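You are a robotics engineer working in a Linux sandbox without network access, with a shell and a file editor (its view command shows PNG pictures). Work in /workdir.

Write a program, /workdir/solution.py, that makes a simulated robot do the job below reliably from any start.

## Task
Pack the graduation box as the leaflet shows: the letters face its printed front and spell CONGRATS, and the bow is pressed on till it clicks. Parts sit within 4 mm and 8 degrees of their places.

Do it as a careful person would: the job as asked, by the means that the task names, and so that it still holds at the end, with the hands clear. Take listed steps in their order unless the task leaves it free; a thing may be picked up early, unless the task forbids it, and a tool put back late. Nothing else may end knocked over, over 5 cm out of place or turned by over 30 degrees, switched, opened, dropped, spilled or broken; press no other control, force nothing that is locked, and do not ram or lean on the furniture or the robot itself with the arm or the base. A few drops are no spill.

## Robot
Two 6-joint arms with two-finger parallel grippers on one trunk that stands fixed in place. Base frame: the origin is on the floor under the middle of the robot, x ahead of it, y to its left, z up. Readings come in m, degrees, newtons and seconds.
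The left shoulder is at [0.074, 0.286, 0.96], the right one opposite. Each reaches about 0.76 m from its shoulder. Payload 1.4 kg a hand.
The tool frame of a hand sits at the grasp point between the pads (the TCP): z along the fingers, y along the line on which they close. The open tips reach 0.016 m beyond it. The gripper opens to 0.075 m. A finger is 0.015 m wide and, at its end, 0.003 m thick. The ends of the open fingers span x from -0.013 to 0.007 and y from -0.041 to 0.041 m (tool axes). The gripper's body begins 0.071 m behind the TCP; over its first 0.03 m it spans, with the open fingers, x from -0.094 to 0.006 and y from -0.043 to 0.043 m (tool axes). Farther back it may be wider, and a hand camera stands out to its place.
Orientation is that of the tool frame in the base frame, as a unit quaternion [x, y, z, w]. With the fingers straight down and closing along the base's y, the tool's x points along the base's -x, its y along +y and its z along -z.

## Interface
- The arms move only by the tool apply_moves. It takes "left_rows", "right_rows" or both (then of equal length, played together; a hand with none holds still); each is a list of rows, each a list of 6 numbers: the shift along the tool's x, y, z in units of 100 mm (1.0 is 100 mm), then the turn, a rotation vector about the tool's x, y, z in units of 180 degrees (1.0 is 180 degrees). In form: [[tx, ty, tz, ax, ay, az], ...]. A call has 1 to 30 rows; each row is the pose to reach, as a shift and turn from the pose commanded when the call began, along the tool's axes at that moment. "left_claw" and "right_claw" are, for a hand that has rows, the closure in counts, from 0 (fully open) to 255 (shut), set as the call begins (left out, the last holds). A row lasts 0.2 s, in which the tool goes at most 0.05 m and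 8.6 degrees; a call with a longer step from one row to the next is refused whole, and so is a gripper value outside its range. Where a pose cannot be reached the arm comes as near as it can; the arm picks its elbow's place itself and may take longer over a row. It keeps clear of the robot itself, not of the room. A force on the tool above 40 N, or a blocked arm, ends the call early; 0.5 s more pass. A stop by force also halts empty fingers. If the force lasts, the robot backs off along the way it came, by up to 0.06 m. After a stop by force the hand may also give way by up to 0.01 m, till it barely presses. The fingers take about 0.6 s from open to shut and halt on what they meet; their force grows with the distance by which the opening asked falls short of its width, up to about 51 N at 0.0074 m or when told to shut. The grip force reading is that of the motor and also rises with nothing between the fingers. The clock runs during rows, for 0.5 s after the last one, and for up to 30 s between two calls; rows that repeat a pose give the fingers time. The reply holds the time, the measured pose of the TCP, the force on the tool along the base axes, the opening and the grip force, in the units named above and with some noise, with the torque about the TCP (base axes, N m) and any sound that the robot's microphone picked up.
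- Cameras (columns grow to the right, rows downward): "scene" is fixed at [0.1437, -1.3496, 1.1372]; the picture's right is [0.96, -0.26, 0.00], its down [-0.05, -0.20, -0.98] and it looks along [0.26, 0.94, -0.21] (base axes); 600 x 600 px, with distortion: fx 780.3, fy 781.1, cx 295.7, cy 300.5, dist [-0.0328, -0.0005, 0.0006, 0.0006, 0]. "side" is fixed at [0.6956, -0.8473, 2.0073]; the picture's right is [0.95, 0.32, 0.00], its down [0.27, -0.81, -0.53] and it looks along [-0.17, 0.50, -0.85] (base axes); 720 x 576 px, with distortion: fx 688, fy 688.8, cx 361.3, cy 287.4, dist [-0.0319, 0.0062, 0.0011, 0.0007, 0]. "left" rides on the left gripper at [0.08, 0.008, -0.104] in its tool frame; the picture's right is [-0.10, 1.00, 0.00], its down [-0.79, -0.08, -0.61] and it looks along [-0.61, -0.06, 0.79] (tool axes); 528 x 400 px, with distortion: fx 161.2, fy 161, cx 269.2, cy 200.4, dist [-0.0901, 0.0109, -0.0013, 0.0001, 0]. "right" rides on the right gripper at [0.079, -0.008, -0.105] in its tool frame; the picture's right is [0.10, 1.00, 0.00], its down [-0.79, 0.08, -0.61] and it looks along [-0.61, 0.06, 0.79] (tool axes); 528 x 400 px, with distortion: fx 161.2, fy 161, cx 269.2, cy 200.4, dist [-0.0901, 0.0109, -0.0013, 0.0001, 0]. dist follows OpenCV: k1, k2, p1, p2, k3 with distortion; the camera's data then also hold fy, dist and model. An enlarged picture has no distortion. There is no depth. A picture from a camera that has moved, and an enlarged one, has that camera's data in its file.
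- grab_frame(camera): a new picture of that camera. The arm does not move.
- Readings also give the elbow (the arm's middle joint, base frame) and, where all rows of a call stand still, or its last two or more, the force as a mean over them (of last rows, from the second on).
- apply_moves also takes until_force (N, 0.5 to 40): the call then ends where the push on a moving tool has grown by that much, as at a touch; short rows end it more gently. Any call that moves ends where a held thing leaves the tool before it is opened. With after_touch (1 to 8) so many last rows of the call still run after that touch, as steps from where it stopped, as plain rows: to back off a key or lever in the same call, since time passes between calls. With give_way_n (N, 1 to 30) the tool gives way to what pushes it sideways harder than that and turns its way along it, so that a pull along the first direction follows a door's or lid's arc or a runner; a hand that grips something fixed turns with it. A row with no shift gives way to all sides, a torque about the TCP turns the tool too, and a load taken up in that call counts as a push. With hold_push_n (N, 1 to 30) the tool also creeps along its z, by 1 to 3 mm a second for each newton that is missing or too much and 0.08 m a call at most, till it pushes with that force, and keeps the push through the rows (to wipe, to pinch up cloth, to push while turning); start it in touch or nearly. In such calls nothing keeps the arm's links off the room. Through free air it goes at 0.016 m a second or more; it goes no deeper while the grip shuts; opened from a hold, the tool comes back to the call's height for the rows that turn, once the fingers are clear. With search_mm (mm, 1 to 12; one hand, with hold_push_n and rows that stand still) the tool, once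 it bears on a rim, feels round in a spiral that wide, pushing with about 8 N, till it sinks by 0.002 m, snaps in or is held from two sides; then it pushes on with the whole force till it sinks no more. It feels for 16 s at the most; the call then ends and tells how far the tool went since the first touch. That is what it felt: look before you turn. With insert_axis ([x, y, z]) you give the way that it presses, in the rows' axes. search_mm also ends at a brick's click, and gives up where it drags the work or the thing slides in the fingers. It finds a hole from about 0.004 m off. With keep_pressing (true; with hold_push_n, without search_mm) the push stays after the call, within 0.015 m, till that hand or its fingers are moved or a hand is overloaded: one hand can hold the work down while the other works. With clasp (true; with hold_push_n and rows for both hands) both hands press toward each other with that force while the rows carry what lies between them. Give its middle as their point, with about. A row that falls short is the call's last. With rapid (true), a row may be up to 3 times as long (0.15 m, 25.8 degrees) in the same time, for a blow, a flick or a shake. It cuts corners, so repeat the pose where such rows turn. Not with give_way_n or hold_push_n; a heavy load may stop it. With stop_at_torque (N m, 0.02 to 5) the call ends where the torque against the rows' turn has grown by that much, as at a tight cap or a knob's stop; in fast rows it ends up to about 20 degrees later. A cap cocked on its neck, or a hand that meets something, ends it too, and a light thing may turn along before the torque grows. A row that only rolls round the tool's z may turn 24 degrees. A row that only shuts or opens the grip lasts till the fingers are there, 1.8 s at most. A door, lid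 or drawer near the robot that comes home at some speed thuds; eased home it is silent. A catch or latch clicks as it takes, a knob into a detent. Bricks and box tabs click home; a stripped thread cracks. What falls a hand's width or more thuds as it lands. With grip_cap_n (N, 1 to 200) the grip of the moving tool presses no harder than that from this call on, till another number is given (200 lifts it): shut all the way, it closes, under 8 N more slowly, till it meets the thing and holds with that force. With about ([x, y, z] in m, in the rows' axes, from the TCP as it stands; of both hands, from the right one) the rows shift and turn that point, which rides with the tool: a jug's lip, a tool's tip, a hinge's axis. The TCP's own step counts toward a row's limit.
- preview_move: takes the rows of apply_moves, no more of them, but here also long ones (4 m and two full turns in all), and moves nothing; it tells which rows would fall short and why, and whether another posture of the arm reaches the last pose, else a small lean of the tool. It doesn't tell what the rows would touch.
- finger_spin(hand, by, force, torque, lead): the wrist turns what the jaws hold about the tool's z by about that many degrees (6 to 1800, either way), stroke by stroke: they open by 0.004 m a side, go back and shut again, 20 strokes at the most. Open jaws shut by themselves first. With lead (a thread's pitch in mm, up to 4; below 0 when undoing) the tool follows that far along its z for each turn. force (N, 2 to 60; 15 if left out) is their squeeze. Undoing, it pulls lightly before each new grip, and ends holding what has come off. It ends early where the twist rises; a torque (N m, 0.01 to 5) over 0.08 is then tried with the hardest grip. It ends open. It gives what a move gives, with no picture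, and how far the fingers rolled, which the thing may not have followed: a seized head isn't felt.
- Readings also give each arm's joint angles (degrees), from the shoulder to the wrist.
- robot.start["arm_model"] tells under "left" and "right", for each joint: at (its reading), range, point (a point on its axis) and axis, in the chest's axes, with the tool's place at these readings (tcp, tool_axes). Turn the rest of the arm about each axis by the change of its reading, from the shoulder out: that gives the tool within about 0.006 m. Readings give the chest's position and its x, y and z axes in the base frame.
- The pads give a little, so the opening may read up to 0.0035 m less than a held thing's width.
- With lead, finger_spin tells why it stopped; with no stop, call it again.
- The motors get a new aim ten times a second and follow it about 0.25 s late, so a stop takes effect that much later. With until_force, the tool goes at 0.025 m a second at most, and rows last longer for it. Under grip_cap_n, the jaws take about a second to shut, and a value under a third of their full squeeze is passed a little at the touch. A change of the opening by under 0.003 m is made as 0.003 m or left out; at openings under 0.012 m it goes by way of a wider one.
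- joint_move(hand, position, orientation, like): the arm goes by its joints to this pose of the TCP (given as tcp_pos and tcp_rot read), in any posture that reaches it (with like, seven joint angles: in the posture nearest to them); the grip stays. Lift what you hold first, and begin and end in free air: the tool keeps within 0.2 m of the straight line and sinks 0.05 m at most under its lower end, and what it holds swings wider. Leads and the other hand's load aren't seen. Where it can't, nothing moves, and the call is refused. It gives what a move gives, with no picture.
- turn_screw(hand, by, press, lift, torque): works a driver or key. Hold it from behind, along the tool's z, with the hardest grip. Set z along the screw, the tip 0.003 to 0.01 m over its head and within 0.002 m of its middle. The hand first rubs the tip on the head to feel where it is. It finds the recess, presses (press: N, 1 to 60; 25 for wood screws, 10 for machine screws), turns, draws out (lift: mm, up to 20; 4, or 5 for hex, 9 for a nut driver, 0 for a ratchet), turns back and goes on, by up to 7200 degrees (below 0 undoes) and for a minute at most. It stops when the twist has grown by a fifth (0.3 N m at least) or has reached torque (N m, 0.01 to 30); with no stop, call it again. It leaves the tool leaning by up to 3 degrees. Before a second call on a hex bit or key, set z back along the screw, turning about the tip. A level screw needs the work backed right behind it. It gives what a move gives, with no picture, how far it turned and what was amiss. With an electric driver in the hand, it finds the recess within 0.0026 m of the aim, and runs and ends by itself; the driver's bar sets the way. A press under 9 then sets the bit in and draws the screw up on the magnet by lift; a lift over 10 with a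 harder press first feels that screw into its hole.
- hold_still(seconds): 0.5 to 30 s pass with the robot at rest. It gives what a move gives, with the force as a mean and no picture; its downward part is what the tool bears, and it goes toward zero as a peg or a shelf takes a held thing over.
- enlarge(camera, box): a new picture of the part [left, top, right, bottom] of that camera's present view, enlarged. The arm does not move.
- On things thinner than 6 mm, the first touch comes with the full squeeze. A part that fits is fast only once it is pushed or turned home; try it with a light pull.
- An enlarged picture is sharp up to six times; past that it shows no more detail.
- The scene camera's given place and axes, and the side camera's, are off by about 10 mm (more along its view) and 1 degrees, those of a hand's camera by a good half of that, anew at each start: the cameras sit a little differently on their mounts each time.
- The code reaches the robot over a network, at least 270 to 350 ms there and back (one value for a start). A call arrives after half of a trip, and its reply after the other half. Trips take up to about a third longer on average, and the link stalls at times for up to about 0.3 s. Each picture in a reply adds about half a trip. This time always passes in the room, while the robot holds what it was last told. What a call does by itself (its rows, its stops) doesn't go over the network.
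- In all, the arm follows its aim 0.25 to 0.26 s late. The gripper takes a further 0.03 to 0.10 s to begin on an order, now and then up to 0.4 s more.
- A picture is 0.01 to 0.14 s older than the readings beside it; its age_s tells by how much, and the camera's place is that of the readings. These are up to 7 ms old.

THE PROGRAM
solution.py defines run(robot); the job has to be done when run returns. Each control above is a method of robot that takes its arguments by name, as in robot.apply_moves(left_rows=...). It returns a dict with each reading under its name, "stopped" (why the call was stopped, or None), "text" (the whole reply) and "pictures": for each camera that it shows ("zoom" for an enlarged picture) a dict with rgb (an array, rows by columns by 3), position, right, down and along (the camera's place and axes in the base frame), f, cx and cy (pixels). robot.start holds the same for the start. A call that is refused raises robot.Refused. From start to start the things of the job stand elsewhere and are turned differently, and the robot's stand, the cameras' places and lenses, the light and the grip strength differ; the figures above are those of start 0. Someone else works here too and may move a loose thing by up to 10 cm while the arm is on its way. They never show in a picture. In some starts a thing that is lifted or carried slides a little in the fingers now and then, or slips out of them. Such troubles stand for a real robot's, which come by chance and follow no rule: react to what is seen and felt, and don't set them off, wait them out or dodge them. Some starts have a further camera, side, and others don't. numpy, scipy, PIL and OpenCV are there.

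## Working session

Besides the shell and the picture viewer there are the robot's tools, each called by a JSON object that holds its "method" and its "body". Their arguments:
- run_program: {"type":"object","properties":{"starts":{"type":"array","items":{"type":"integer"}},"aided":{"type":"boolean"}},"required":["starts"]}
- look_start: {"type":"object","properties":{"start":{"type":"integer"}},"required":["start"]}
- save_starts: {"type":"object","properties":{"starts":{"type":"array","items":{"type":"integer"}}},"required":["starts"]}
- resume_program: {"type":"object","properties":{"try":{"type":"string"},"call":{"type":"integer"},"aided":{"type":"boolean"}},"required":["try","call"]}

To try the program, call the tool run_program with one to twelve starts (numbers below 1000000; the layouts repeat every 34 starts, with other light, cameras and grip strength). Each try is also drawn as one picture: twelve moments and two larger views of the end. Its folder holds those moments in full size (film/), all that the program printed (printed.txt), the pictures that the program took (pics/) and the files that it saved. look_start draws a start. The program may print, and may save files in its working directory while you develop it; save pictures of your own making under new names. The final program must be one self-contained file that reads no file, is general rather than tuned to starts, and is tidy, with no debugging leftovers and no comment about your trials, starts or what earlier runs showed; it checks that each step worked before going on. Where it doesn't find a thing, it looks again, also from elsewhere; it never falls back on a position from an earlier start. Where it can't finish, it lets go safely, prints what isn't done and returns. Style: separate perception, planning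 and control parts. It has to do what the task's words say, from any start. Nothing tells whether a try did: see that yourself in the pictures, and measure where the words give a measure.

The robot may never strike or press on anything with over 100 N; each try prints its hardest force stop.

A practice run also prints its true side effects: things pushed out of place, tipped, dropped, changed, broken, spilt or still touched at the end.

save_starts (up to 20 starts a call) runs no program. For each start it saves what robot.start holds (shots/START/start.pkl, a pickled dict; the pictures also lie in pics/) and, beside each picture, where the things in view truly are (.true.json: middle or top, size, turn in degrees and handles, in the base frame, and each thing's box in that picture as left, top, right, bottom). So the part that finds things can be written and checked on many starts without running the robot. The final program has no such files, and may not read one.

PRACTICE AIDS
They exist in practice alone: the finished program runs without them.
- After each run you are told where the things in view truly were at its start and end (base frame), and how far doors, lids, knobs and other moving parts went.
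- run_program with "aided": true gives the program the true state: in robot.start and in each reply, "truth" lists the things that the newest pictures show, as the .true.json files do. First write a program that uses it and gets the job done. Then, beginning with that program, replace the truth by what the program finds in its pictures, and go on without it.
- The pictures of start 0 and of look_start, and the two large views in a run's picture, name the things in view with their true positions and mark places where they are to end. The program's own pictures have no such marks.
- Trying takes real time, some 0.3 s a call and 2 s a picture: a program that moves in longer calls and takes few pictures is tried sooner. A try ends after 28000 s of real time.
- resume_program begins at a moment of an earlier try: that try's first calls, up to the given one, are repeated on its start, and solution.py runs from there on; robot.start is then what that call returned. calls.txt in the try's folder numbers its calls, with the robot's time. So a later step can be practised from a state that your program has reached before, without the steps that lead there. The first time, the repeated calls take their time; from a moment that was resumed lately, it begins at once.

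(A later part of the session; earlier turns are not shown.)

```bash
cd /workdir && sed -n 50,125p src/25_shapes.py; cat src/50_planning.py src/55_moves.py
```

```text
}


def block(half_x, half_y, low, high, per_side=1):
    return np.r_[rectangle(half_x, half_y, low, per_side), rectangle(half_x, half_y, high, per_side)]


def lathe(*profile):
    return np.concatenate([circle(radius, z) for radius, z in profile])


@dataclass
class Grip:
    """How a part is held: at spots (x, y, azimuth of the hand, cost), with the fingertips above a floor.

    A delicate part is squashed by a set amount only, since a capped force is passed at the touch.
    """

    spots: list
    height: float
    floor: float
    width: float
    force: float
    slack: float = 9
    deeper: float = 0
    weight: float = 0
    squash: float = 0
    turn_costs: tuple = (0,)


class Shape:
    """A part whose outline shows as the end of one colour."""

    colour = plan_colour = None
    plan_height, least_score, least_support, usable_support, sure_support = 0, 0.55, 0.5, 0, 0.75
    plan_yaws, tolerance = np.arange(0, 180, 3) * DEG, 2.2 * MM
    # A small part may fall over. It is then found by a patch of its tint: its radius and the height of its middle.
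    patch, finding_support, spins, jaw_axes = None, 0.7, np.array([0, 22]) * DEG, circle(1, 0)
    symmetry, berth, most_lean, wobble, pivot = 2, 15 * MM, 1.5 * DEG, 0.4 * DEG, 0
    is_hand = is_springy = snug = False
    # The room that it takes, as upright columns: x, y, half length, half width, rounding, top.
    COLUMNS = []

    def __init__(self, scale=1.0, tint=None):
        self.unit, self.tint = scale * MM, tint
        self.columns = np.array(self.COLUMNS) * self.unit
        self.footprint = np.concatenate([np.zeros((1, 3))] + [rectangle(half_x, half_y, 0, 8) + circle(rounding, 0, x, y, 32)
                                                              for x, y, half_x, half_y, rounding, _ in self.columns[:1]])
        self.solids = [solid * self.unit for solid in self.build()]
        self.screens = [planes_of(solid * self.unit) for solid in self.opaque()]
        self.corners = np.concatenate(self.solids + [np.zeros((1, 3))])
        self.height, self.radius = self.corners[:, 2].max(), length(self.corners[:, :2]).max()

    def build(self):
        """Its convex pieces."""
        return []

    def opaque(self):
        """The pieces that hide what is behind them."""
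        return self.build()

    def hides(self, camera, points):
        return np.any([np.zeros(len(points), bool)] + [pierce(planes, camera, points) for planes in self.screens], 0)

    def pattern(self, x, y):
        """Where the plan colour is and where it is not, seen from above."""
        radius = np.hypot(x, y)
        return radius < 18, (radius > 29) & (radius < 35)

    def contour(self, view, pose):
        """Points of its edges, their normals in the picture, and the colour that ends there."""
        return [(*silhouette(view, pose, self.solids), self.colour)]

    def levelled(self, pose):
        """The upright pose that leaves the pivot where it is."""
        height = self.pivot * self.unit


# ======================================================================================
# Planning
# ======================================================================================

def viewing_poses(model, target, table, count):
    """Poses that look at the target from as different joint angles as possible, in a short tour."""
    distance, tilt, swing, roll = lattice([0.24, 0.3, 0.36], np.arange(0, 50, 10) * DEG,
                                          np.arange(-45, 46, 15) * DEG, np.array([-25, 0, 25]) * DEG).T
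    poses = tool_pose(np.zeros(3), model.azimuth(target) + swing, tilt) @ turn(Z, roll)
    aim = origin(model.camera_in_hand) + distance[:, None] * [-0.17, 0, 0.985]
    poses[:, :3, 3] = target - np.einsum("nij,nj->ni", poses[:, :3, :3], aim)
    cameras = origin(poses @ model.camera_in_hand)
    good = (model.margin(poses) > 3 * DEG) & (origin(poses)[:, 2] > table + 0.15) & (cameras[:, 2] > table + 0.18)
    good &= (origin(poses)[:, 0] < target[0] + 0.02) & (length(origin(poses)[:, :2] - model.base[:2]) > 0.27)
    poses = poses[good & (model.joints(poses, 2)[:, 2] > 32 * DEG)]
    joints = model.joints(poses) * [2, 1, 1, 1, 1, 0.5]
    chosen = [np.argmin(length(joints - joints.mean(0)))]
    while len(chosen) < count:
        chosen.append(np.argmax(length(joints[:, None] - joints[chosen]).min(1)))
    tour = [chosen.pop(0)]
    while chosen:
        tour.append(chosen.pop(np.argmin(length(joints[chosen] - joints[tour[-1]]))))
    return poses[tour]


def radial_pose(model, outward, radius, height, tilt):
    """A pose in the arm's own plane; the angle counts from straight ahead towards the arm's side."""
    azimuth = -model.sign * outward * DEG
    point = model.base + [radius * np.cos(azimuth), radius * np.sin(azimuth), height]
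    return tool_pose(point, azimuth, tilt * DEG)


PARKING = (35, 0.3, 0.03, 5)
FIRST_LOOKS = [(0.0, 0.0), (0.06, 0.0), (0.0, 0.12), (0.0, -0.12), (-0.08, 0.0)]
SECOND_LOOKS = [(0.06, 0.07), (0.03, -0.07), (-0.05, 0.0)]
SEARCH = np.array([(0.0, 0.1), (0.0, -0.1), (-0.1, 0.0), (0.09, 0.0)])
SURVEY = {"left": [(-0.08, -0.03), (-0.12, 0.2), (0.1, 0.16), (0.1, 0.42), (-0.12, 0.46)],
          "right": [(0.06, -0.02), (-0.12, -0.12), (0.12, -0.36), (-0.1, -0.42), (-0.18, -0.28)]}


def search_spots(thing):
    """Where to look for a lost thing: where it should be, along the way that it was carried, and round both ends."""
    way, spots = [point[:2] for point in [origin(thing.pose)] + thing.trail], []
    for spot in way + [end + offset for end in way[:2] for offset in SEARCH]:
        if all(length(spot - other) > 0.08 for other in spots):
            spots.append(spot)
    return spots


def overview_pose(model, target, distance=0.38):
    """The pose from which the target is seen best: steeply, clear of the fingers, from about that far."""
    radius, height, tilt = lattice(np.arange(0.26, 0.56, 0.02), np.arange(0.17, 0.38, 0.02), np.arange(-10, 41, 4) * DEG).T
    azimuth = model.azimuth(target)
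    points = np.c_[model.base[:2] + radius[:, None] * [np.cos(azimuth), np.sin(azimuth)], target[2] + height]
    poses = tool_pose(points, azimuth, tilt)
    cameras = poses @ model.camera_in_hand
    rays, seen = target - origin(cameras), carry(inverse(cameras), target)
    cost = (length(rays[:, :2]) / rays[:, 2]) ** 2 + 4 * (length(rays) / distance - 1) ** 2
    cost += 6 * (np.arctan2(seen[:, 1], seen[:, 2]) + 28 * DEG) ** 2
    allowed = (model.margin(poses) > 0) & (length(points[:, :2] - model.base[:2]) < max(0.3, length(target[:2] - model.base[:2]) - 0.05))
    return poses[np.argmin(np.where(allowed, cost, np.inf))]


# ======================================================================================
# Planning: grasps, moves and paths
# ======================================================================================

HOVER, AWKWARD = 0.04, 16
PRESSING_FORCES = range(4, 32, 3)
TILTS = np.r_[np.arange(4, 53, 4), 54, 56, 58, 62, 66, 70, 74, 77] * DEG
ALL_TILTS = np.arange(-40, 57, 4) * DEG


def twists(shape):
    return turn(Z, np.arange(shape.symmetry) * 2 * np.pi / shape.symmetry)


def opening(thing):
    grip = thing.shape.grip
    return min(FULL_GAP, grip.width * thing.shape.unit + grip.slack * MM * (1.3 if has_fallen(thing.pose) else 2))


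def letting_go(thing):
    grip = thing.shape.grip
    return min(FULL_GAP, grip.width * thing.shape.unit + 2 * (grip.slack - 3) * MM)


def upright_grasps(shape):
    grip = shape.grip
    x, y, azimuth, cost = np.repeat(grip.spots, len(TILTS), 0).T
    hands = tool_pose(np.c_[x, y, 0 * x] * shape.unit, azimuth, np.resize(TILTS, len(x))) @ shift(*-PAD)
    hands[:, 2, 3] += np.maximum((grip.height - grip.deeper) * shape.unit, grip.floor * shape.unit - carry(hands, TIP)[:, 2])
    return hands, cost


def lying_grasps(shape, pose):
    """Grasps at every tilt round each line along which the jaws can shut, with the fingertips not below the part."""
    axes = shape.jaw_axes @ pose[:3, :3].T
    x, y, z = np.repeat(axes[np.abs(axes[:, 2]) < 0.65], len(ALL_TILTS), 0).T
    hands = upright(*carry(pose, [0, 0, shape.grip.height * shape.unit]), np.arctan2(-x, y)) @ turn(X, np.arcsin(z))
    hands = hands @ turn(Y, np.pi - np.resize(ALL_TILTS, len(x))) @ shift(*-PAD)
    tips = carry(hands, lattice(FINGER[0, 1:3], np.array([-0.5, 0.5]) * shape.grip.width * shape.unit, FINGER[0, :1]))
    hands[:, 2, 3] += np.maximum(carry(pose, shape.corners)[:, 2].min() - tips[..., 2].min(1), 0)
    return inverse(pose) @ hands, (z / 0.25) ** 2


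def grasps(shape, pose):
    """How a part can be taken from that pose: the hand in its frame, for each of its turns and each style, and their costs."""
    hands, cost = lying_grasps(shape, pose) if has_fallen(pose) else upright_grasps(shape)
    clear = Thing("part", shape, np.eye(4)).distance(carry(hands, CAMERA)) > CAMERA_RADIUS + 4 * MM
    return twists(shape)[:, None] @ hands[clear], cost[clear]


def awkwardness(model, hands):
    """How badly the arm stands at these poses; infinite out of reach."""
    joints = model.joints(hands, 2)
    margin = np.minimum(joints - JOINT_LOW, JOINT_HIGH - joints).min(-1)
    radial = model.azimuth(origin(hands))
    swing = np.abs(wrap(np.arctan2(-hands[..., 0, 1], hands[..., 1, 1]) - radial))
    cost = ((np.pi - lean(hands)) / (40 * DEG)) ** 2 + (swing / (60 * DEG)) ** 2 + 2 * ramp(margin, 8 * DEG, 0) ** 2
    cost += 5 * ramp(joints[..., 2], 80 * DEG, JOINT_LOW[2]) ** 2 + 3 * ramp(model.sign * radial, 55 * DEG, 85 * DEG)
    return np.where((margin > 0) & (swing < 100 * DEG) & (np.abs(radial) < 85 * DEG), cost, np.inf)


def crowding(hands, gap, obstacles, table):
    """How close the hand comes to things at these poses; infinite where it would touch them."""
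    centres, radii = hand_balls(gap)
    points = carry(hands, centres)
    near = [thing for thing in obstacles if length(origin(hands) - thing.middle).min(initial=1) < thing.shape.radius + 0.2]
    gaps = np.array([(distance - radii).min(-1) for distance in [points[..., 2] - table] + [thing.distance(points) for thing in near]])
    return np.where(gaps.min(0) > MM, np.sum(4 * ramp(gaps, 10 * MM, 0) ** 3, 0), np.inf)


@dataclass
class Seat:
    """A part's place: a point of its base, how deep it goes in there, and the thing that it lines up with."""

    base: Thing
    point: np.ndarray
    depth: float
    guide: Thing
    attitude: np.ndarray

    @classmethod
    def on_table(cls, pose, attitude):
        spot = Thing("table", None, pose)
        return cls(spot, np.zeros(3), 0.01, spot, attitude)

    @property
    def pose(self):
        return upright(*carry(self.base.pose, self.point), heading(self.guide.pose)) @ self.attitude

    def holds(self, thing):
        miss = inverse(self.pose) @ thing.pose
        turned = thing.shape.symmetry <= 2 and abs(wrap(heading(miss), np.pi)) > 6 * DEG or lean(miss) > 2.5 * DEG
        return length(origin(miss)[:2]) < 4.5 * MM + thing.shape.wobble * thing.shape.pivot * MM and abs(miss[2, 3]) < 4 * MM and not turned


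@dataclass
class Move:
    """The arm that is to move a thing, the pose of its hand in the thing's frame, and where it goes."""

    side: str
    grasp: np.ndarray
    cost: float
    seat: Seat = None


class Planner:
    def __init__(self, scene, models):
        self.scene, self.models = scene, models

    def hand_costs(self, side, hands, gap, thing):
        model, cost = self.models[side], np.full(hands.shape[:-2], np.inf)
        within = (hands[..., 2, 2] < -0.3) & (np.abs(hands[..., 2, 1]) < 0.66)
        cost[within] = awkwardness(model, hands[within]) + 0.2 * awkwardness(model, shift(z=0.6 * HOVER) @ hands[within])
        within = np.isfinite(cost)
        cost[within] += crowding(hands[within], gap, self.scene.others(thing), self.scene.table)
        return cost

    def costs(self, thing, hands, gap):
        return np.array([self.hand_costs(side, hands, gap, thing) for side in self.models])

    def taking(self, thing, pose):
        """For each arm, each turn and each style of grasp, the cost of taking the thing from that pose."""
        shape, (hands, cost) = thing.shape, grasps(thing.shape, pose)
        hands = hands[:1] if has_fallen(pose) else hands
        return cost + self.costs(thing, pose @ hands, opening(thing)) + np.resize(shape.grip.turn_costs, (len(hands), 1))

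    def putting(self, thing, seat, source):
        """For each arm and each style of grasp at the source, the cost of putting the thing into the seat."""
        hands, cost = grasps(thing.shape, source)
        tilts, is_tight = np.pi - lean(seat.pose @ hands), thing.shape.snug and seat.base.shape
        cost = cost + (12 * ramp(tilts, 36 * DEG, 56 * DEG) if is_tight else 0) + 3 * ramp(tilts, 54 * DEG, 66 * DEG)
        return np.min(cost + self.costs(thing, seat.pose @ hands, letting_go(thing)), 1, keepdims=True)

    def cheapest(self, thing, costs):
        arm, twist, style = np.unravel_index(np.argmin(costs), costs.shape)
        return Move(list(self.models)[arm], grasps(thing.shape, thing.pose)[0][twist, style], costs.min())

    def transfer(self, thing, seat):
        return replace(self.cheapest(thing, self.taking(thing, thing.pose) + self.putting(thing, seat, thing.pose)), seat=seat)

    def drag(self, thing, goal):
        """A move along the table that keeps one grasp all the way."""
        costs = []
        for pose in slide(goal, thing.pose, 4):
            self.scene.move(thing, pose)
            costs.append(self.taking(thing, pose))
        return self.cheapest(thing, np.mean(costs, 0))

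    def attitude(self, side, thing, hold, goal):
        """How to turn and tip a thing at its goal, as it lies in the hand, so that the arm stands well, and the cost of that."""
        axis = np.r_[inverse(hold)[:2, 1], 0]
        shares = np.linspace(-1, 1, 5)
        turns = twists(thing.shape)[:, None] @ screw(np.outer(shares * thing.shape.most_lean, np.r_[0, 0, 0, axis]))
        cost = self.hand_costs(side, goal @ turns @ inverse(hold), letting_go(thing), thing) + 3 * np.abs(shares)
        return turns[np.unravel_index(np.argmin(cost), cost.shape)], cost.min()

    def refuges(self, side, thing, hold):
        """Seats that a thing can be put into as it lies in the hand: the handiest two of each kind."""
        attitudes = [turn(X, 25 * DEG), turn(X, 90 * DEG)] * bool(thing.shape.patch) + [thing.pose]
        for seats in [self.stands(thing)] + [self.tipped_seats(thing, attitude) for attitude in attitudes]:
            costs = [self.attitude(side, thing, hold, seat.pose)[1] for seat in seats]
            yield from (seats[index] for index in np.argsort(costs)[:2] if np.isfinite(costs[index]))

    def pressing(self, thing):
        """The arm that is to press on top of the thing with shut fingers, and the pose of its hand."""
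        top, choices = carry(thing.pose, [0, 0, thing.shape.height]), []
        for side, model in self.models.items():
            hands = tool_pose(top, model.azimuth(top), TILTS) @ shift(*-TIP)
            choices += zip(self.hand_costs(side, hands, 0, thing), itertools.repeat(side), hands)
        return min(choices, key=lambda choice: choice[0])[1:]

    def room(self, shape, poses, obstacles):
        """At each pose, the least distance from the part's footprint to the table's edge and to the obstacles."""
        rims = carry(poses, shape.footprint)
        edge = depth_in(self.scene.outline, rims[..., :2])
        return np.min([edge] + [thing.beside(rims) for thing in obstacles], 0).min(-1)

    def free_places(self, thing, reserved):
        """Places to set the thing down, those first that are handy for an arm and near to it."""
        yaws = [0] if thing.shape.symmetry > 2 else np.arange(0, 180, 30) * DEG
        x, y, yaw = lattice(np.arange(0.25, 0.7, 0.03), np.arange(-0.66, 0.67, 0.03), yaws).T
        poses = upright(x, y, self.scene.table, yaw)
        room = self.room(thing.shape, poses, self.scene.others(thing) + list(reserved))
        handy = np.min([np.abs(length(np.c_[x, y] - model.base[:2]) - 0.38) for model in self.models.values()], 0)
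        order = np.argsort(handy + 0.3 * apart(poses, thing.pose) - 2 * np.minimum(room, 0.05))
        return poses[order[room[order] > 0.02]]

    def table_seats(self, thing, reserved=()):
        """The handiest free places, and some of all the others."""
        places = self.free_places(thing, reserved)
        return [Seat.on_table(place, np.eye(4)) for place in np.r_[places[:24], places[24::len(places) // 24 + 1]]]

    def tipped_seats(self, thing, attitude):
        """Seats on the table in which the thing is tipped as in that pose, facing all ways."""
        corners = carry(attitude, thing.shape.corners)
        attitude = shift(*-corners.mean(0)[:2], -corners[:, 2].min()) @ attitude
        return [Seat.on_table(place, turn(Z, yaw) @ attitude)
                for place in self.free_places(thing, ())[:48:6] for yaw in np.arange(0, 360, 30) * DEG]

    def stands(self, thing):
        """Seats in which the thing can wait upright. A round thing rights itself when it is set down tipped."""
        if not isinstance(thing.shape, Pick):
            return self.tipped_seats(thing, turn(X, 25 * DEG)) if has_fallen(thing.pose) else self.table_seats(thing)
        unit, taken = thing.shape.unit, [pick.base for pick in self.scene.picks]
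        return [Seat(cake, np.array([0, 0, Cake.HOLE_FLOOR * unit]), Cake.HOLE_DEPTH * unit, self.scene.box, turn(Z, yaw))
                for cake in self.scene.cakes if cake not in taken for yaw in np.arange(0, 180, 30) * DEG]

    def stopover(self, thing, seats, goals=()):
        """The move to the best of the seats on the way to any of the goals; its cost is that of both moves."""
        def left_in(seat):
            return seat.pose if has_fallen(seat.pose) else thing.shape.levelled(seat.pose)

        taking, best = self.taking(thing, thing.pose), Move(None, None, np.inf)
        if not seats or not np.isfinite(taking).any():
            return best
        onward = np.min([self.putting(thing, goal, left_in(seats[0])) for goal in goals], 0) if goals else 0
        for seat in seats:
            cost = np.min(self.taking(thing, left_in(seat)) + onward)
            if cost + taking.min() < best.cost:
                move = self.cheapest(thing, cost + taking + self.putting(thing, seat, thing.pose))
                best = replace(move, seat=seat) if move.cost < best.cost else best
        return best

    def next_move(self, thing, seat):
        """The move straight to the seat or, where that is awkward, one to a place from which it is easier."""
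        fallen, move = has_fallen(thing.pose), self.transfer(thing, seat)
        if fallen and not isinstance(thing.shape, Pick):
            move.cost = np.inf
        if move.cost > 10:
            other = self.stopover(thing, self.stands(thing), [seat])
            move = other if other.cost + 2 < move.cost else move
        for attitude in (turn(X, 90 * DEG), thing.pose):
            if fallen and move.cost > 10:
                other = self.stopover(thing, self.tipped_seats(thing, attitude), self.stands(thing))
                move = other if other.cost + 6 < move.cost else move
        return move

    def tow(self, insert, seat):
        """How to draw the insert nearer with shut fingers in a hole: the arm, the hand's path and where it ends."""
        side = min(self.models, key=lambda side: length(self.models[side].base - insert.middle))
        model, putting, best = self.models[side], self.putting(insert, seat, insert.pose), (np.inf, None, None)
        holes = carry(insert.pose, np.c_[SLOTS, np.full(len(SLOTS), 3)] * insert.shape.unit)
        swings, tilts = np.meshgrid(np.array([-20, 0, 20]) * DEG, TILTS, indexing="ij")
        for hole, slant in itertools.product(holes[np.argsort(length(holes - model.base))[:4]], np.arange(-60, 61, 20) * DEG):
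            way = -turn(Z, model.azimuth(hole) + slant)[:3, 0]
            tips = hole + np.arange(0, 0.17, 0.02)[:, None] * way
            hands = tool_pose(tips[:, None, None], model.azimuth(tips)[:, None, None] + swings, tilts) @ shift(*-TIP)
            costs = self.hand_costs(side, hands, 0, insert)
            for count, pose in enumerate(trail(insert.pose, tips + 0.022 * way, 0.012), 2):
                worst = costs[:count].min(2).max(0)
                if not np.isfinite(worst.min()) or self.room(insert.shape, pose, self.scene.others(insert)) < 0:
                    break
                taking = self.taking(insert, pose)
                cost = 0.5 * worst.min() + min(taking.min(), 15) + min(np.min(taking + putting), 12)
                cost += 20 * max(length(origin(pose) - model.base), 0.6)
                if cost < best[0]:
                    chosen = np.argmin(worst)
                    best = cost, hands[np.arange(count), chosen, costs[:count, chosen].argmin(1)], pose
        if best[1] is None:
            raise Trouble("the insert is out of reach")
        return side, *best[1:]

    def swept(self, thing, goal):
        return [Thing(thing.name, thing.shape, pose) for pose in slide(thing.pose, goal, 7)]

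    def in_the_way(self, thing, goal):
        swept = self.swept(thing, goal)
        return [other for other in self.scene.loose_things if min(part.beside(other.middle) for part in swept)
                < min(other.shape.radius + 0.02, thing.beside(other.middle) - 3 * MM)]

    def packing_cost(self, poses):
        """How awkward the corner slots are to fill, with the box at each of these poses."""
        scene, cost = self.scene, 0
        for side, shape, height in (("left", scene.cakes[0].shape, 4), ("right", scene.picks[0].shape, 20)):
            hands = grasps(shape, np.eye(4))[0][::max(1, shape.symmetry // 8)].reshape(-1, 4, 4)
            for x, y in (SLOTS[0], SLOTS[3], SLOTS[4], SLOTS[7]):
                slots = poses @ shift(x * shape.unit, y * shape.unit, height * shape.unit)
                cost = cost + np.minimum(awkwardness(self.models[side], slots[:, None] @ hands).min(1), 12)
        return cost

    def blocking_cost(self, poses):
        """How much harder it is to take the far ones of the small things, with the full box at each of these poses."""
        full_box, cost = Thing("full box", self.scene.lid.shape, np.eye(4)), 0
        for thing in self.scene.loose_things:
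            hands, styles = grasps(thing.shape, thing.pose)
            hands = thing.pose @ hands
            costs = styles + np.min([awkwardness(model, hands) for model in self.models.values()], 0)
            if 1.5 < costs.min() < np.inf:
                costs += crowding(hands, opening(thing), self.scene.others(thing, *self.scene.stack(self.scene.box)), self.scene.table)
                best = np.unravel_index(np.argsort(costs, None)[:40], costs.shape)
                blocked = costs[best] + crowding(inverse(poses)[:, None] @ hands[best], opening(thing), [full_box], -1)
                cost = cost + np.minimum(blocked.min(1), 40)
        return cost

    def packing_places(self):
        """Places for the box that are better than its own, the best first: handy for both arms, with little to clear away."""
        scene, box = self.scene, self.scene.box
        x, y, yaw = lattice(np.arange(-0.2, 0.05, 0.02), np.arange(-0.09, 0.1, 0.03), np.arange(-24, 25, 12) * DEG).T
        poses = upright(*(origin(box.pose) + np.c_[x, y, 0 * x]).T, heading(box.pose) + yaw)
        fixed = [thing for thing in (scene.rack, scene.insert, scene.lid, scene.leaflet) if not thing.base]
        room = np.array([self.room(box.shape, pose, fixed) for pose in slide(box.pose, poses, 5)])
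        poses = np.r_[[box.pose], poses[(room[1:].min(0) > np.minimum(room[0], 0.02)) & (room[-1] > 0.02)]]
        cost = self.packing_cost(poses) + self.blocking_cost(poses) + 4 * (np.arange(len(poses)) > 0)
        cost += [len(self.in_the_way(box, pose)) for pose in poses]
        return poses[np.argsort(cost)[:np.sum(cost < cost[0])]]


def slide(first, last, count):
    """Poses from one upright pose to another."""
    share = np.linspace(0, 1, count).reshape((-1,) + (1,) * (np.ndim(last) - 2))
    points = origin(first) + share[..., None] * (origin(last) - origin(first))
    return upright(*np.moveaxis(points, -1, 0), heading(first) + share * wrap(heading(last) - heading(first)))


def trail(pose, hooks, play, gyration=0.085):
    """The poses of a flat thing that a hook with some play draws along a line of points."""
    point = carry(inverse(pose), hooks[0])
    for hook in hooks[1:] - play * unit_length(hooks[1] - hooks[0]):
        lever = np.cross([0, 0, 1], carry(pose, point) - origin(pose)) / gyration
        step = np.linalg.solve(np.eye(3) + np.outer(lever, lever), hook - carry(pose, point))
        pose = upright(*origin(pose) + step, heading(pose) + lever @ step / gyration)
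        yield pose


def blend(first, last, shares=np.linspace(0, 1, 16)):
    """Poses along the straight line from one to the other."""
    poses = first @ screw(shares[:, None] * unscrew(inverse(first) @ last))
    poses[:, :3, 3] = origin(first) + shares[:, None] * (origin(last) - origin(first))
    return poses


def swing(model, first, last, dip):
    """Poses from one to the other that go round the arm's base, drawn in by the dip at half way."""
    time = np.linspace(0, 1, 32)
    shares = time - (dip > 0) * 0.9 * np.sin(2 * np.pi * time) / (2 * np.pi)
    planes = shift(*model.base) @ turn(Z, np.interp(shares, [0, 1], model.azimuth(origin(np.array([first, last])))))
    local = blend(inverse(planes[0]) @ first, inverse(planes[-1]) @ last, shares)
    local[:, 0, 3] -= np.clip(local[:, 0, 3] - 0.3, 0, dip * np.sin(np.pi * time))
    return planes @ local


def bent(joints, least):
    """Draws the hand towards the shoulder as far as is needed to keep the elbow bent."""
    return joints + np.maximum(least - joints[..., 2:3], 0) * [0, -0.49, 1, -0.51, 0, 0]


def within_reach(model, poses, least_bend):
    return model.forward(bent(model.backward(poses), least_bend))


def route(scene, model, first, last, gap, load=None):
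    """The way up and the way across, as low as is safe with that load and high without one."""
    centres, radii = hand_balls(gap)
    if load:
        centres = np.r_[centres, carry(inverse(first) @ load.pose, load.shape.footprint)]
        radii = np.r_[radii, np.full(len(centres) - len(radii), 5 * MM + 0.15 * load.shape.radius)]
    bends = np.clip(model.backward(np.array([first, last]))[:, 2], 30 * DEG, 45 * DEG)
    lowest, ways = max(first[2, 3], last[2, 3], 0 if load else scene.table + 0.135), []
    for height in lowest + np.arange(0, 0.17, 0.015):
        up, down = (within_reach(model, blend(end, shift(z=height - end[2, 3]) @ end), bend) for end, bend in zip((first, last), bends))
        for dip in (0, 0.06, 0.12):
            across = within_reach(model, swing(model, up[-1], down[-1], dip), np.linspace(*bends, 32)[:, None])
            points = carry(across, centres)
            room = min((thing.distance(points) - radii).min() - thing.shape.berth for thing in scene.others(load))
            if room > 0:
                return up, across
            ways.append((room, up, across))
    return max(ways, key=lambda way: way[0])[1:]
```

```bash
cd /workdir && cat src/60_control.py src/65_hand.py
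```

```text
# ======================================================================================
# Control
# ======================================================================================

class Friction:
    """How far a joint's command has to run ahead of the joint, refined from every free move."""

    def __init__(self):
        self.learned = np.zeros((2, 6))
        self.count = np.zeros((2, 6))

    @staticmethod
    def lag(joints, direction):
        band = np.array([0.3, 0.45 + 0.12 * abs(gravity_load(joints)[0]), 1.1, 1.3, 1.05, 1.05]) * DEG
        return np.array([0, -0.3, -0.3, 0, 0, 0]) * DEG + direction * band

    def lead(self, joints, direction):
        back, forth = self.learned
        return self.lag(joints, direction) + (forth + back) / 2 + direction * (forth - back) / 2

    def learn(self, direction, miss):
        for joint in np.flatnonzero(direction):
            index = (int(direction[joint] > 0), joint)
            self.count[index] += 1
            self.learned[index] += np.clip(miss[joint], -DEG, DEG) * max(1 / (self.count[index] + 1), 0.15)


class Arm:
    """Moves one arm along paths of joint angles and works its gripper."""

    EASING = np.array([0, 0.6, 0.7, 0.6, 0, 0])
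    STIFFNESS = np.array([80, 80, 80, 10, 10, 10])

    def __init__(self, robot, side):
        self.robot, self.side = robot, side
        self.model = Kinematics(side, robot.start["chest position"])
        self.friction, self.sounds = Friction(), ""
        self.note(robot.start)
        self.command, self.weight = self.motors.copy(), 0.0
        self.lag, self.miss, self.trim = np.zeros((3, 6))

    def note(self, reply):
        self.reply = reply
        self.reading = shift(*reply[self.side + "_tcp_pos"])
        self.reading[:3, :3] = Rotation.from_quat(reply[self.side + "_tcp_rot"]).as_matrix()
        self.motors = self.model.backward(self.reading)
        self.gap = reply[self.side + "_finger_gap"]
        self.sounds += str(reply.get("heard") or "")

    @property
    def clicked(self):
        """Whether a click was heard since the last grip."""
        return "snap" in self.sounds or "click" in self.sounds

    @property
    def joints(self):
        return self.motors + self.model.play(self.lag)

    @property
    def pose(self):
        return self.model.hand(self.joints)

    def strides(self, first, second, metres, angle):
        """How many steps of that size lie between two sets of joint angles."""
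        poses = self.model.forward(np.linspace(first, second, 9))
        steps = unscrew(inverse(poses[:-1]) @ poses[1:])
        return 8 * max(length(steps[:, :3]).max() / metres, length(steps[:, 3:]).max() / angle)

    def send(self, commands, **options):
        """Plays joint commands as rows. Returns why the robot stopped early, if it did."""
        rows = [self.command]
        for command in np.clip(commands, JOINT_LOW - 2 * DEG, JOINT_HIGH + 2 * DEG):
            count = int(self.strides(rows[-1], command, 0.046, 8 * DEG)) + 1
            rows += list(np.linspace(rows[-1], command, count + 1)[1:])
        for start in range(1, len(rows), 30):
            chunk = np.array(rows[start:start + 30])
            steps = unscrew(inverse(self.model.forward(self.command)) @ self.model.forward(chunk))
            options[self.side + "_rows"] = (steps / ([0.1] * 3 + [np.pi] * 3)).tolist()
            self.note(self.robot.apply_moves(**options))
            short = next((key for key in self.reply if "out of reach" in key), None)
            if self.reply["stopped"] or short:
                self.lag = self.friction.lag(self.motors, 0)
                self.command, self.weight = self.motors + self.lag, max(self.weight, 0.0)
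                if short:
                    self.anchor()
                return self.reply["stopped"] or short
            self.command = chunk[-1]
        return None

    def anchor(self):
        """States the present command outright: rows are relative, and a stop of either arm resets the commands."""
        self.trim = np.zeros(6)
        pose = self.model.forward(self.command)
        try:
            self.note(self.robot.joint_move(hand=self.side, position=origin(pose).tolist(),
                                            orientation=Rotation.from_matrix(pose[:3, :3]).as_quat().tolist(),
                                            like=np.insert(self.command / DEG, 2, 0).tolist()))
        except self.robot.Refused:
            pass

    def follow(self, path, free=True, **options):
        """Drives the joints through the path, each command leading its joint by the friction."""
        easing = self.EASING * (self.friction.lag(self.joints, 0) - self.lag)
        commands, previous = [], self.joints
        direction, run = np.zeros(6), np.zeros(6)
        for joints in path:
            step = joints - previous
            moving = np.abs(step) > 1e-5
            run = np.where(moving & (np.sign(step) != direction), 0, run) + np.abs(step)
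            direction = np.where(moving, np.sign(step), direction)
            lag = np.where(direction, self.friction.lag(joints, direction), self.lag + easing)
            leading = joints - self.model.play(lag) + self.friction.lead(joints, direction) + self.trim
            if self.weight:
                leading -= self.weight * self.sag(joints)
            commands.append(np.where(direction, leading, self.command + easing))
            previous = joints
        self.lag = lag
        stopped = self.send(commands + commands[-1:], **options)
        if free and not stopped:
            self.miss = path[-1] - self.joints
            self.friction.learn(direction * (run > 1.5 * DEG), self.miss)
        return stopped

    def aim_off(self):
        """Allows for the last free move's miss, till the arm travels on."""
        self.trim = np.clip(self.trim + 0.7 * self.miss, -2 * DEG, 2 * DEG)

    def paced(self, waypoints, stride):
        """Rows from here through the joint angles that start and end gently."""
        waypoints = np.r_[[self.joints], np.clip(bent(np.array(waypoints), JOINT_LOW[2]), JOINT_LOW - 2 * DEG, JOINT_HIGH + 2 * DEG)]
        ends = np.cumsum([0] + [self.strides(a, b, stride, 6 * DEG) for a, b in zip(waypoints, waypoints[1:])])
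        share = np.linspace(0, 1, int(1.4 * ends[-1]) + 3)[1:]
        share -= 0.7 * np.sin(2 * np.pi * share) / (2 * np.pi)
        return np.array([np.interp(share * ends[-1], ends, angles) for angles in waypoints.T]).T

    def travel(self, pose, stride=0.035, **options):
        return self.follow(self.paced([self.model.joints(pose)], stride), **options)

    def glide(self, poses, stride, **options):
        """Follows the poses, of which the first is about the present one."""
        joints = self.model.joints(poses)
        joints += (self.joints - joints[0]) * np.linspace(1, 0, len(joints))[:, None]
        return self.follow(self.paced(joints[1:], stride), **options)

    def rest(self):
        """Takes the lead off the joints, which would otherwise creep on."""
        self.follow([self.joints], free=False)

    def sag(self, joints):
        """How far each joint gives way to one newton of weight at the fingertips."""
        return -self.model.jacobian(joints, TIP)[2] / self.STIFFNESS

    def bear(self, weight, rows=1):
        """Sets the commands against a weight in the hand. A negative one makes it press straight down."""
        last = self.command - (weight - self.weight) * self.sag(self.joints)
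        self.weight = weight
        return self.send(list(np.linspace(self.command, last, rows + 1)[1:]) + [last] * 2)

    def jaws(self, gap):
        return {self.side + "_claw": int(np.clip(round(255 * (1 - gap / FULL_GAP)), 0, 255))}

    def open_to(self, gap):
        self.send([self.command] * 2, **self.jaws(gap))

    def grip(self, force, gap=0.0):
        self.sounds = ""
        self.send([self.command] * 2, grip_cap_n=force, **self.jaws(gap))

    def feels_load(self):
        """Whether the fingers press on something; a light touch shows only in the mean of several readings."""
        return np.mean([self.robot.hold_still(seconds=0.5)[self.side + "_gripper_force"] for _ in range(4)]) > 0.3


class Hand:
    """Takes things and puts them down with one arm, guided by its camera."""

    def __init__(self, arm, eye, planner):
        self.arm, self.eye, self.planner, self.scene = arm, eye, planner, planner.scene
        self.load = self.hold = self.usual_hold = self.least_gap = self.source = None

    def moved(self, stopped=None):
        thing = self.load
        if thing:
            self.scene.move(thing, self.arm.pose @ self.hold)
            if self.arm.gap < self.least_gap:
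                self.lose_load()
        if stopped:
            raise Stopped(stopped)

    def lose_load(self):
        thing, self.load, self.arm.weight = self.load, None, 0.0
        thing.pose, thing.level = upright(*origin(thing.pose)[:2], self.scene.table, heading(thing.pose)), self.scene.table
        raise Lost(thing)

    def recover(self):
        """Gets clear after a stop and makes sure of the load."""
        self.rise(0.015)
        if self.load:
            self.check_hold()

    def glide(self, poses, stride=0.03, **options):
        if self.load:
            self.load.trail += list(origin(poses @ self.hold))
        self.moved(self.arm.glide(poses, stride, **options))

    def straight(self, pose, stride=0.008, **options):
        self.glide(blend(self.arm.pose, pose), stride, **options)

    def rise(self, height=HOVER):
        self.straight(shift(z=height) @ self.arm.pose, 0.01)

    def go_above(self, pose, **options):
        """Goes up and across to a place over the pose."""
        up, across = route(self.scene, self.arm.model, self.arm.pose, pose, self.arm.gap, self.load)
        if up[-1, 2, 3] > up[0, 2, 3] + 5 * MM:
            self.glide(up, 0.02)
        self.arm.anchor()
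        self.glide(across, **options)

    def park(self):
        self.go_above(radial_pose(self.arm.model, *PARKING))

    def look_at(self, *things, margin=0.015):
        corners = np.concatenate([carry(thing.pose, thing.shape.corners) for thing in things])
        return self.eye.look_at(corners + margin * unit_length(corners - corners.mean(0)))

    def locate(self, thing, reach, view=None, **limits):
        view = view or self.look_at(thing, margin=0.01 + reach)
        fit = self.scene.measure(thing, [view], reach, **limits)
        note("locate", thing, [view], fit)
        if fit.points < 30:
            return
        is_grazing = view.pose[2, 3] < thing.middle[2] + 0.08
        if fit.trust < thing.shape.least_support * (0.55 if is_grazing else 1) or apart(fit.pose, thing.pose) > 2 * reach:
            if thing.false_alarms < 2:
                raise Unseen(thing)
        elif fit.support > thing.shape.usable_support:
            self.scene.accept(thing, fit)

    def look_over(self, spot, distance):
        self.go_above(overview_pose(self.arm.model, spot, distance), **self.arm.jaws(FULL_GAP))

    def look_round(self, spot):
        """Views of the spot's surroundings from two sides."""
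        views, across = [], turn(Z, self.arm.model.azimuth(spot))[:3, 1]
        for side in (1, -1):
            self.look_over(spot + 0.08 * side * across, 0.3)
            views.append(self.eye.look_at(spot + circle(0.13, 0.02)))
        return views

    def guesses(self, thing, spot):
        if thing.shape.patch:
            return self.scene.small_guesses(thing, self.look_round(spot))
        self.look_over(spot, 0.32)
        return self.scene.guesses(thing, self.eye.look_at(spot + circle(0.12 + thing.shape.radius, 0)))

    def search(self, thing):
        """Looks for a lost thing from one spot after another."""
        for spot in search_spots(thing):
            for pose in self.guesses(thing, np.r_[spot, self.scene.table]):
                if self.scene.confirm(thing, pose, self.look_at(replace(thing, pose=pose), margin=0.025)):
                    return
        raise Trouble(f"the {thing.name} was not found again")

    def track(self, thing, target, reach):
        """Looks at the thing. Returns the hand's target, moved as the thing turned out to have moved."""
        before = thing.pose
        self.locate(thing, reach)
        is_round = thing.shape.symmetry > 2 and not thing.is_askew
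        return (shift(*origin(thing.pose) - origin(before)) if is_round else thing.pose @ inverse(before)) @ target

    def reach_for(self, thing, target, gap):
        """Comes down to a target at the thing, looking at the thing on the way. Returns the target as last seen."""
        self.go_above(shift(z=HOVER) @ target, **self.arm.jaws(gap))
        target = self.track(thing, target, 14 * MM)
        for _ in range(3):
            self.straight(shift(z=HOVER) @ target, 0.015)
            target = self.track(thing, target, 8 * MM)
            self.straight(shift(z=0.4 * HOVER) @ target)
            self.straight(target)
            note("down", thing, target, self.arm)
            self.arm.rest()
            target = self.track(thing, target, 6 * MM)
            if length(carry(self.arm.pose, PAD) - carry(target, PAD)) < 6.5 * MM:
                return target
            self.arm.aim_off()
        raise Stopped(f"the hand did not get to the {thing.name}")

    def pinch(self, thing):
        """Shuts the fingers on a delicate thing, a little further each time, till they just press on it."""
        grip = thing.shape.grip
        for squash in grip.squash + np.arange(0, 6, 0.6):
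            self.arm.grip(grip.force, grip.width * thing.shape.unit - squash * MM)
            if self.arm.feels_load():
                return
            self.arm.open_to(opening(thing))
        self.rise()
        raise Lost(thing)

    def take(self, thing, grasp):
        arm = self.arm
        target = self.reach_for(thing, thing.pose @ grasp, opening(thing))
        if thing.shape.grip.squash:
            self.pinch(thing)
        else:
            arm.grip(thing.shape.grip.force)
        note("gripped", thing, target, arm)
        centring = shift(y=-carry(inverse(arm.pose) @ target, PAD)[1])
        self.load, self.hold = thing, centring @ inverse(arm.pose) @ thing.pose
        self.usual_hold, self.source, thing.trail = self.hold, (arm.pose, thing.level, thing.base), []
        self.least_gap = max(0.3 * arm.gap, min(0.2 * thing.shape.grip.width, 2) * MM)
        self.moved()
        thing.base, arm.weight = None, thing.shape.grip.weight

    def check_hold(self):
        thing = self.load
        view = self.look_at(thing, margin=0.02)
        thing.pose = view.hand @ self.usual_hold
        fit, has_slid = self.scene.measure_held(thing, view)
        note("hold", thing, [view], fit)
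        if thing.shape.grip.squash and fit.support < thing.shape.sure_support - 0.15 and not self.arm.feels_load():
            self.lose_load()
        if fit.support > 0.8 * thing.shape.least_support:
            self.hold, thing.trail = inverse(view.hand) @ fit.pose, []
            if has_slid:
                self.usual_hold = self.hold
        self.moved()
        return view

    def misses(self, goal):
        """How far the load's foot is from where it should be; for a snug one, all round its rim."""
        rim = self.load.shape.footprint * self.load.shape.snug
        return carry(self.load.pose, rim) - carry(goal, rim)

    def locate_seat(self, seat, reach, view=None):
        """Looks at the seat's base. A cake is too small to show how far away it is, so the box tells that."""
        if isinstance(seat.base.shape, Cake):
            if not view:
                self.locate(seat.base.bottom, reach)
            self.locate(seat.base, 5 * MM, view, rise=0.3 * MM)
        elif seat.base.shape and not view:
            self.locate(seat.base, reach)

    def line_up(self, seat, bias):
        """Brings the load just above its seat. Returns its attitude there, or None if the arm cannot give it one."""
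        thing, attitude, over = self.load, None, shift(*bias, seat.depth + 6 * MM)
        for attempt, allowance in enumerate([0, 1, 1, 1.2, 1.4, 1.8]):
            if attempt < 2:
                attitude, cost = self.planner.attitude(self.arm.side, thing, self.hold, seat.pose)
                if not np.isfinite(cost):
                    return None
            target = over @ seat.pose @ attitude @ inverse(self.hold)
            if attempt == 0:
                self.go_above(shift(z=0.02) @ target)
            else:
                if attempt > 1:
                    self.arm.aim_off()
                    self.straight(shift(z=0.02) @ target)
                self.straight(target)
                note("hover", thing, target, self.arm)
                self.arm.rest()
            self.check_hold()
            self.locate_seat(seat, 6 * MM if attempt else 14 * MM)
            miss = self.misses(over @ seat.pose @ attitude)
            note("miss", thing, miss, None)
            if length(miss[:, :2]).max() < allowance * (thing.shape.tolerance if seat.base.shape else 10 * MM):
                return attitude
        return None

    def lower(self, seat, attitude, height, bias=(0, 0)):
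        """Lowers the load to that height over its seat. Returns how far its foot is off, if it did not get there."""
        self.straight(shift(*bias, height) @ seat.pose @ attitude @ inverse(self.hold), free=False)
        note("seated", self.load, shift(z=height) @ seat.pose @ attitude @ inverse(self.hold), self.arm)
        self.arm.rest()
        self.locate_seat(seat, 6 * MM, self.check_hold())
        goal = shift(z=height) @ seat.pose @ attitude
        miss = self.misses(goal)
        note("miss", self.load, miss, None)
        is_in = miss[:, 2].max() < 0.5 * (seat.depth - height) and length(miss[0, :2]) < 3.5 * self.load.shape.tolerance
        return None if is_in and lean(inverse(goal) @ self.load.pose) < 12 * DEG else miss[0, :2]

    def put(self, seat):
        """Sets the load into its seat. Returns whether it went in."""
        thing, bias = self.load, np.zeros(2)
        for _ in range(4):
            attitude = self.line_up(seat, bias)
            if attitude is None:
                break
            miss = self.lower(seat, attitude, 0.55 * seat.depth, bias) if isinstance(seat.base.shape, Cake) else None
            miss = self.lower(seat, attitude, 0) if miss is None else miss
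            if miss is None:
                self.release(carry(seat.base.pose, seat.point)[2], seat.base if seat.base.shape else None)
                if thing.base and not seat.holds(thing):
                    self.locate(thing.base, 8 * MM)
                    self.locate(thing, 7 * MM)
                return True
            bias = -0.6 * thing.shape.tolerance * unit_length(miss)
            self.rise(0.02)
        return False

    def put_back(self):
        """Returns the load to where it was taken."""
        pose, level, base = self.source
        self.go_above(shift(z=HOVER) @ pose)
        self.straight(shift(z=0.4 * HOVER) @ pose)
        self.straight(pose, free=False)
        self.release(level, base)

    def release(self, level, base=None):
        thing = self.load
        if self.arm.weight:
            self.arm.bear(0)
        self.arm.open_to(letting_go(thing))
        self.load, thing.level, thing.base, thing.is_askew = None, level, base, has_fallen(thing.pose)
        if not thing.is_askew:
            self.scene.move(thing, upright(*origin(thing.pose)[:2], level, heading(thing.pose)))
        self.rise()
        self.locate(thing, 7 * MM)

    def press(self, thing, target):
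        """Presses on the thing with shut fingers, harder and harder till it clicks."""
        self.reach_for(thing, target, 0)
        for force in PRESSING_FORCES:
            self.moved(self.arm.bear(-force, 3))
            if self.arm.clicked:
                break
        self.moved(self.arm.bear(0, 3))
        self.rise()
        if not self.arm.clicked:
            self.locate(thing, 7 * MM)

    def drag(self, thing, grasp, step):
        base = thing.base
        self.take(thing, grasp)
        with contextlib.suppress(Stopped):
            self.glide(slide(thing.pose, thing.pose @ step, 12) @ inverse(self.hold), 0.01, free=False)
        self.arm.rest()
        self.release(thing.level, base)

    def tow(self, thing, path, end):
        self.glide(self.reach_for(thing, path[0], 0) @ inverse(path[0]) @ path, 0.008, free=False)
        thing.pose = end
        self.straight(shift(*0.01 * unit_length(origin(path[0]) - origin(path[-1]))) @ self.arm.pose)
        self.rise()
        self.search(thing)
```

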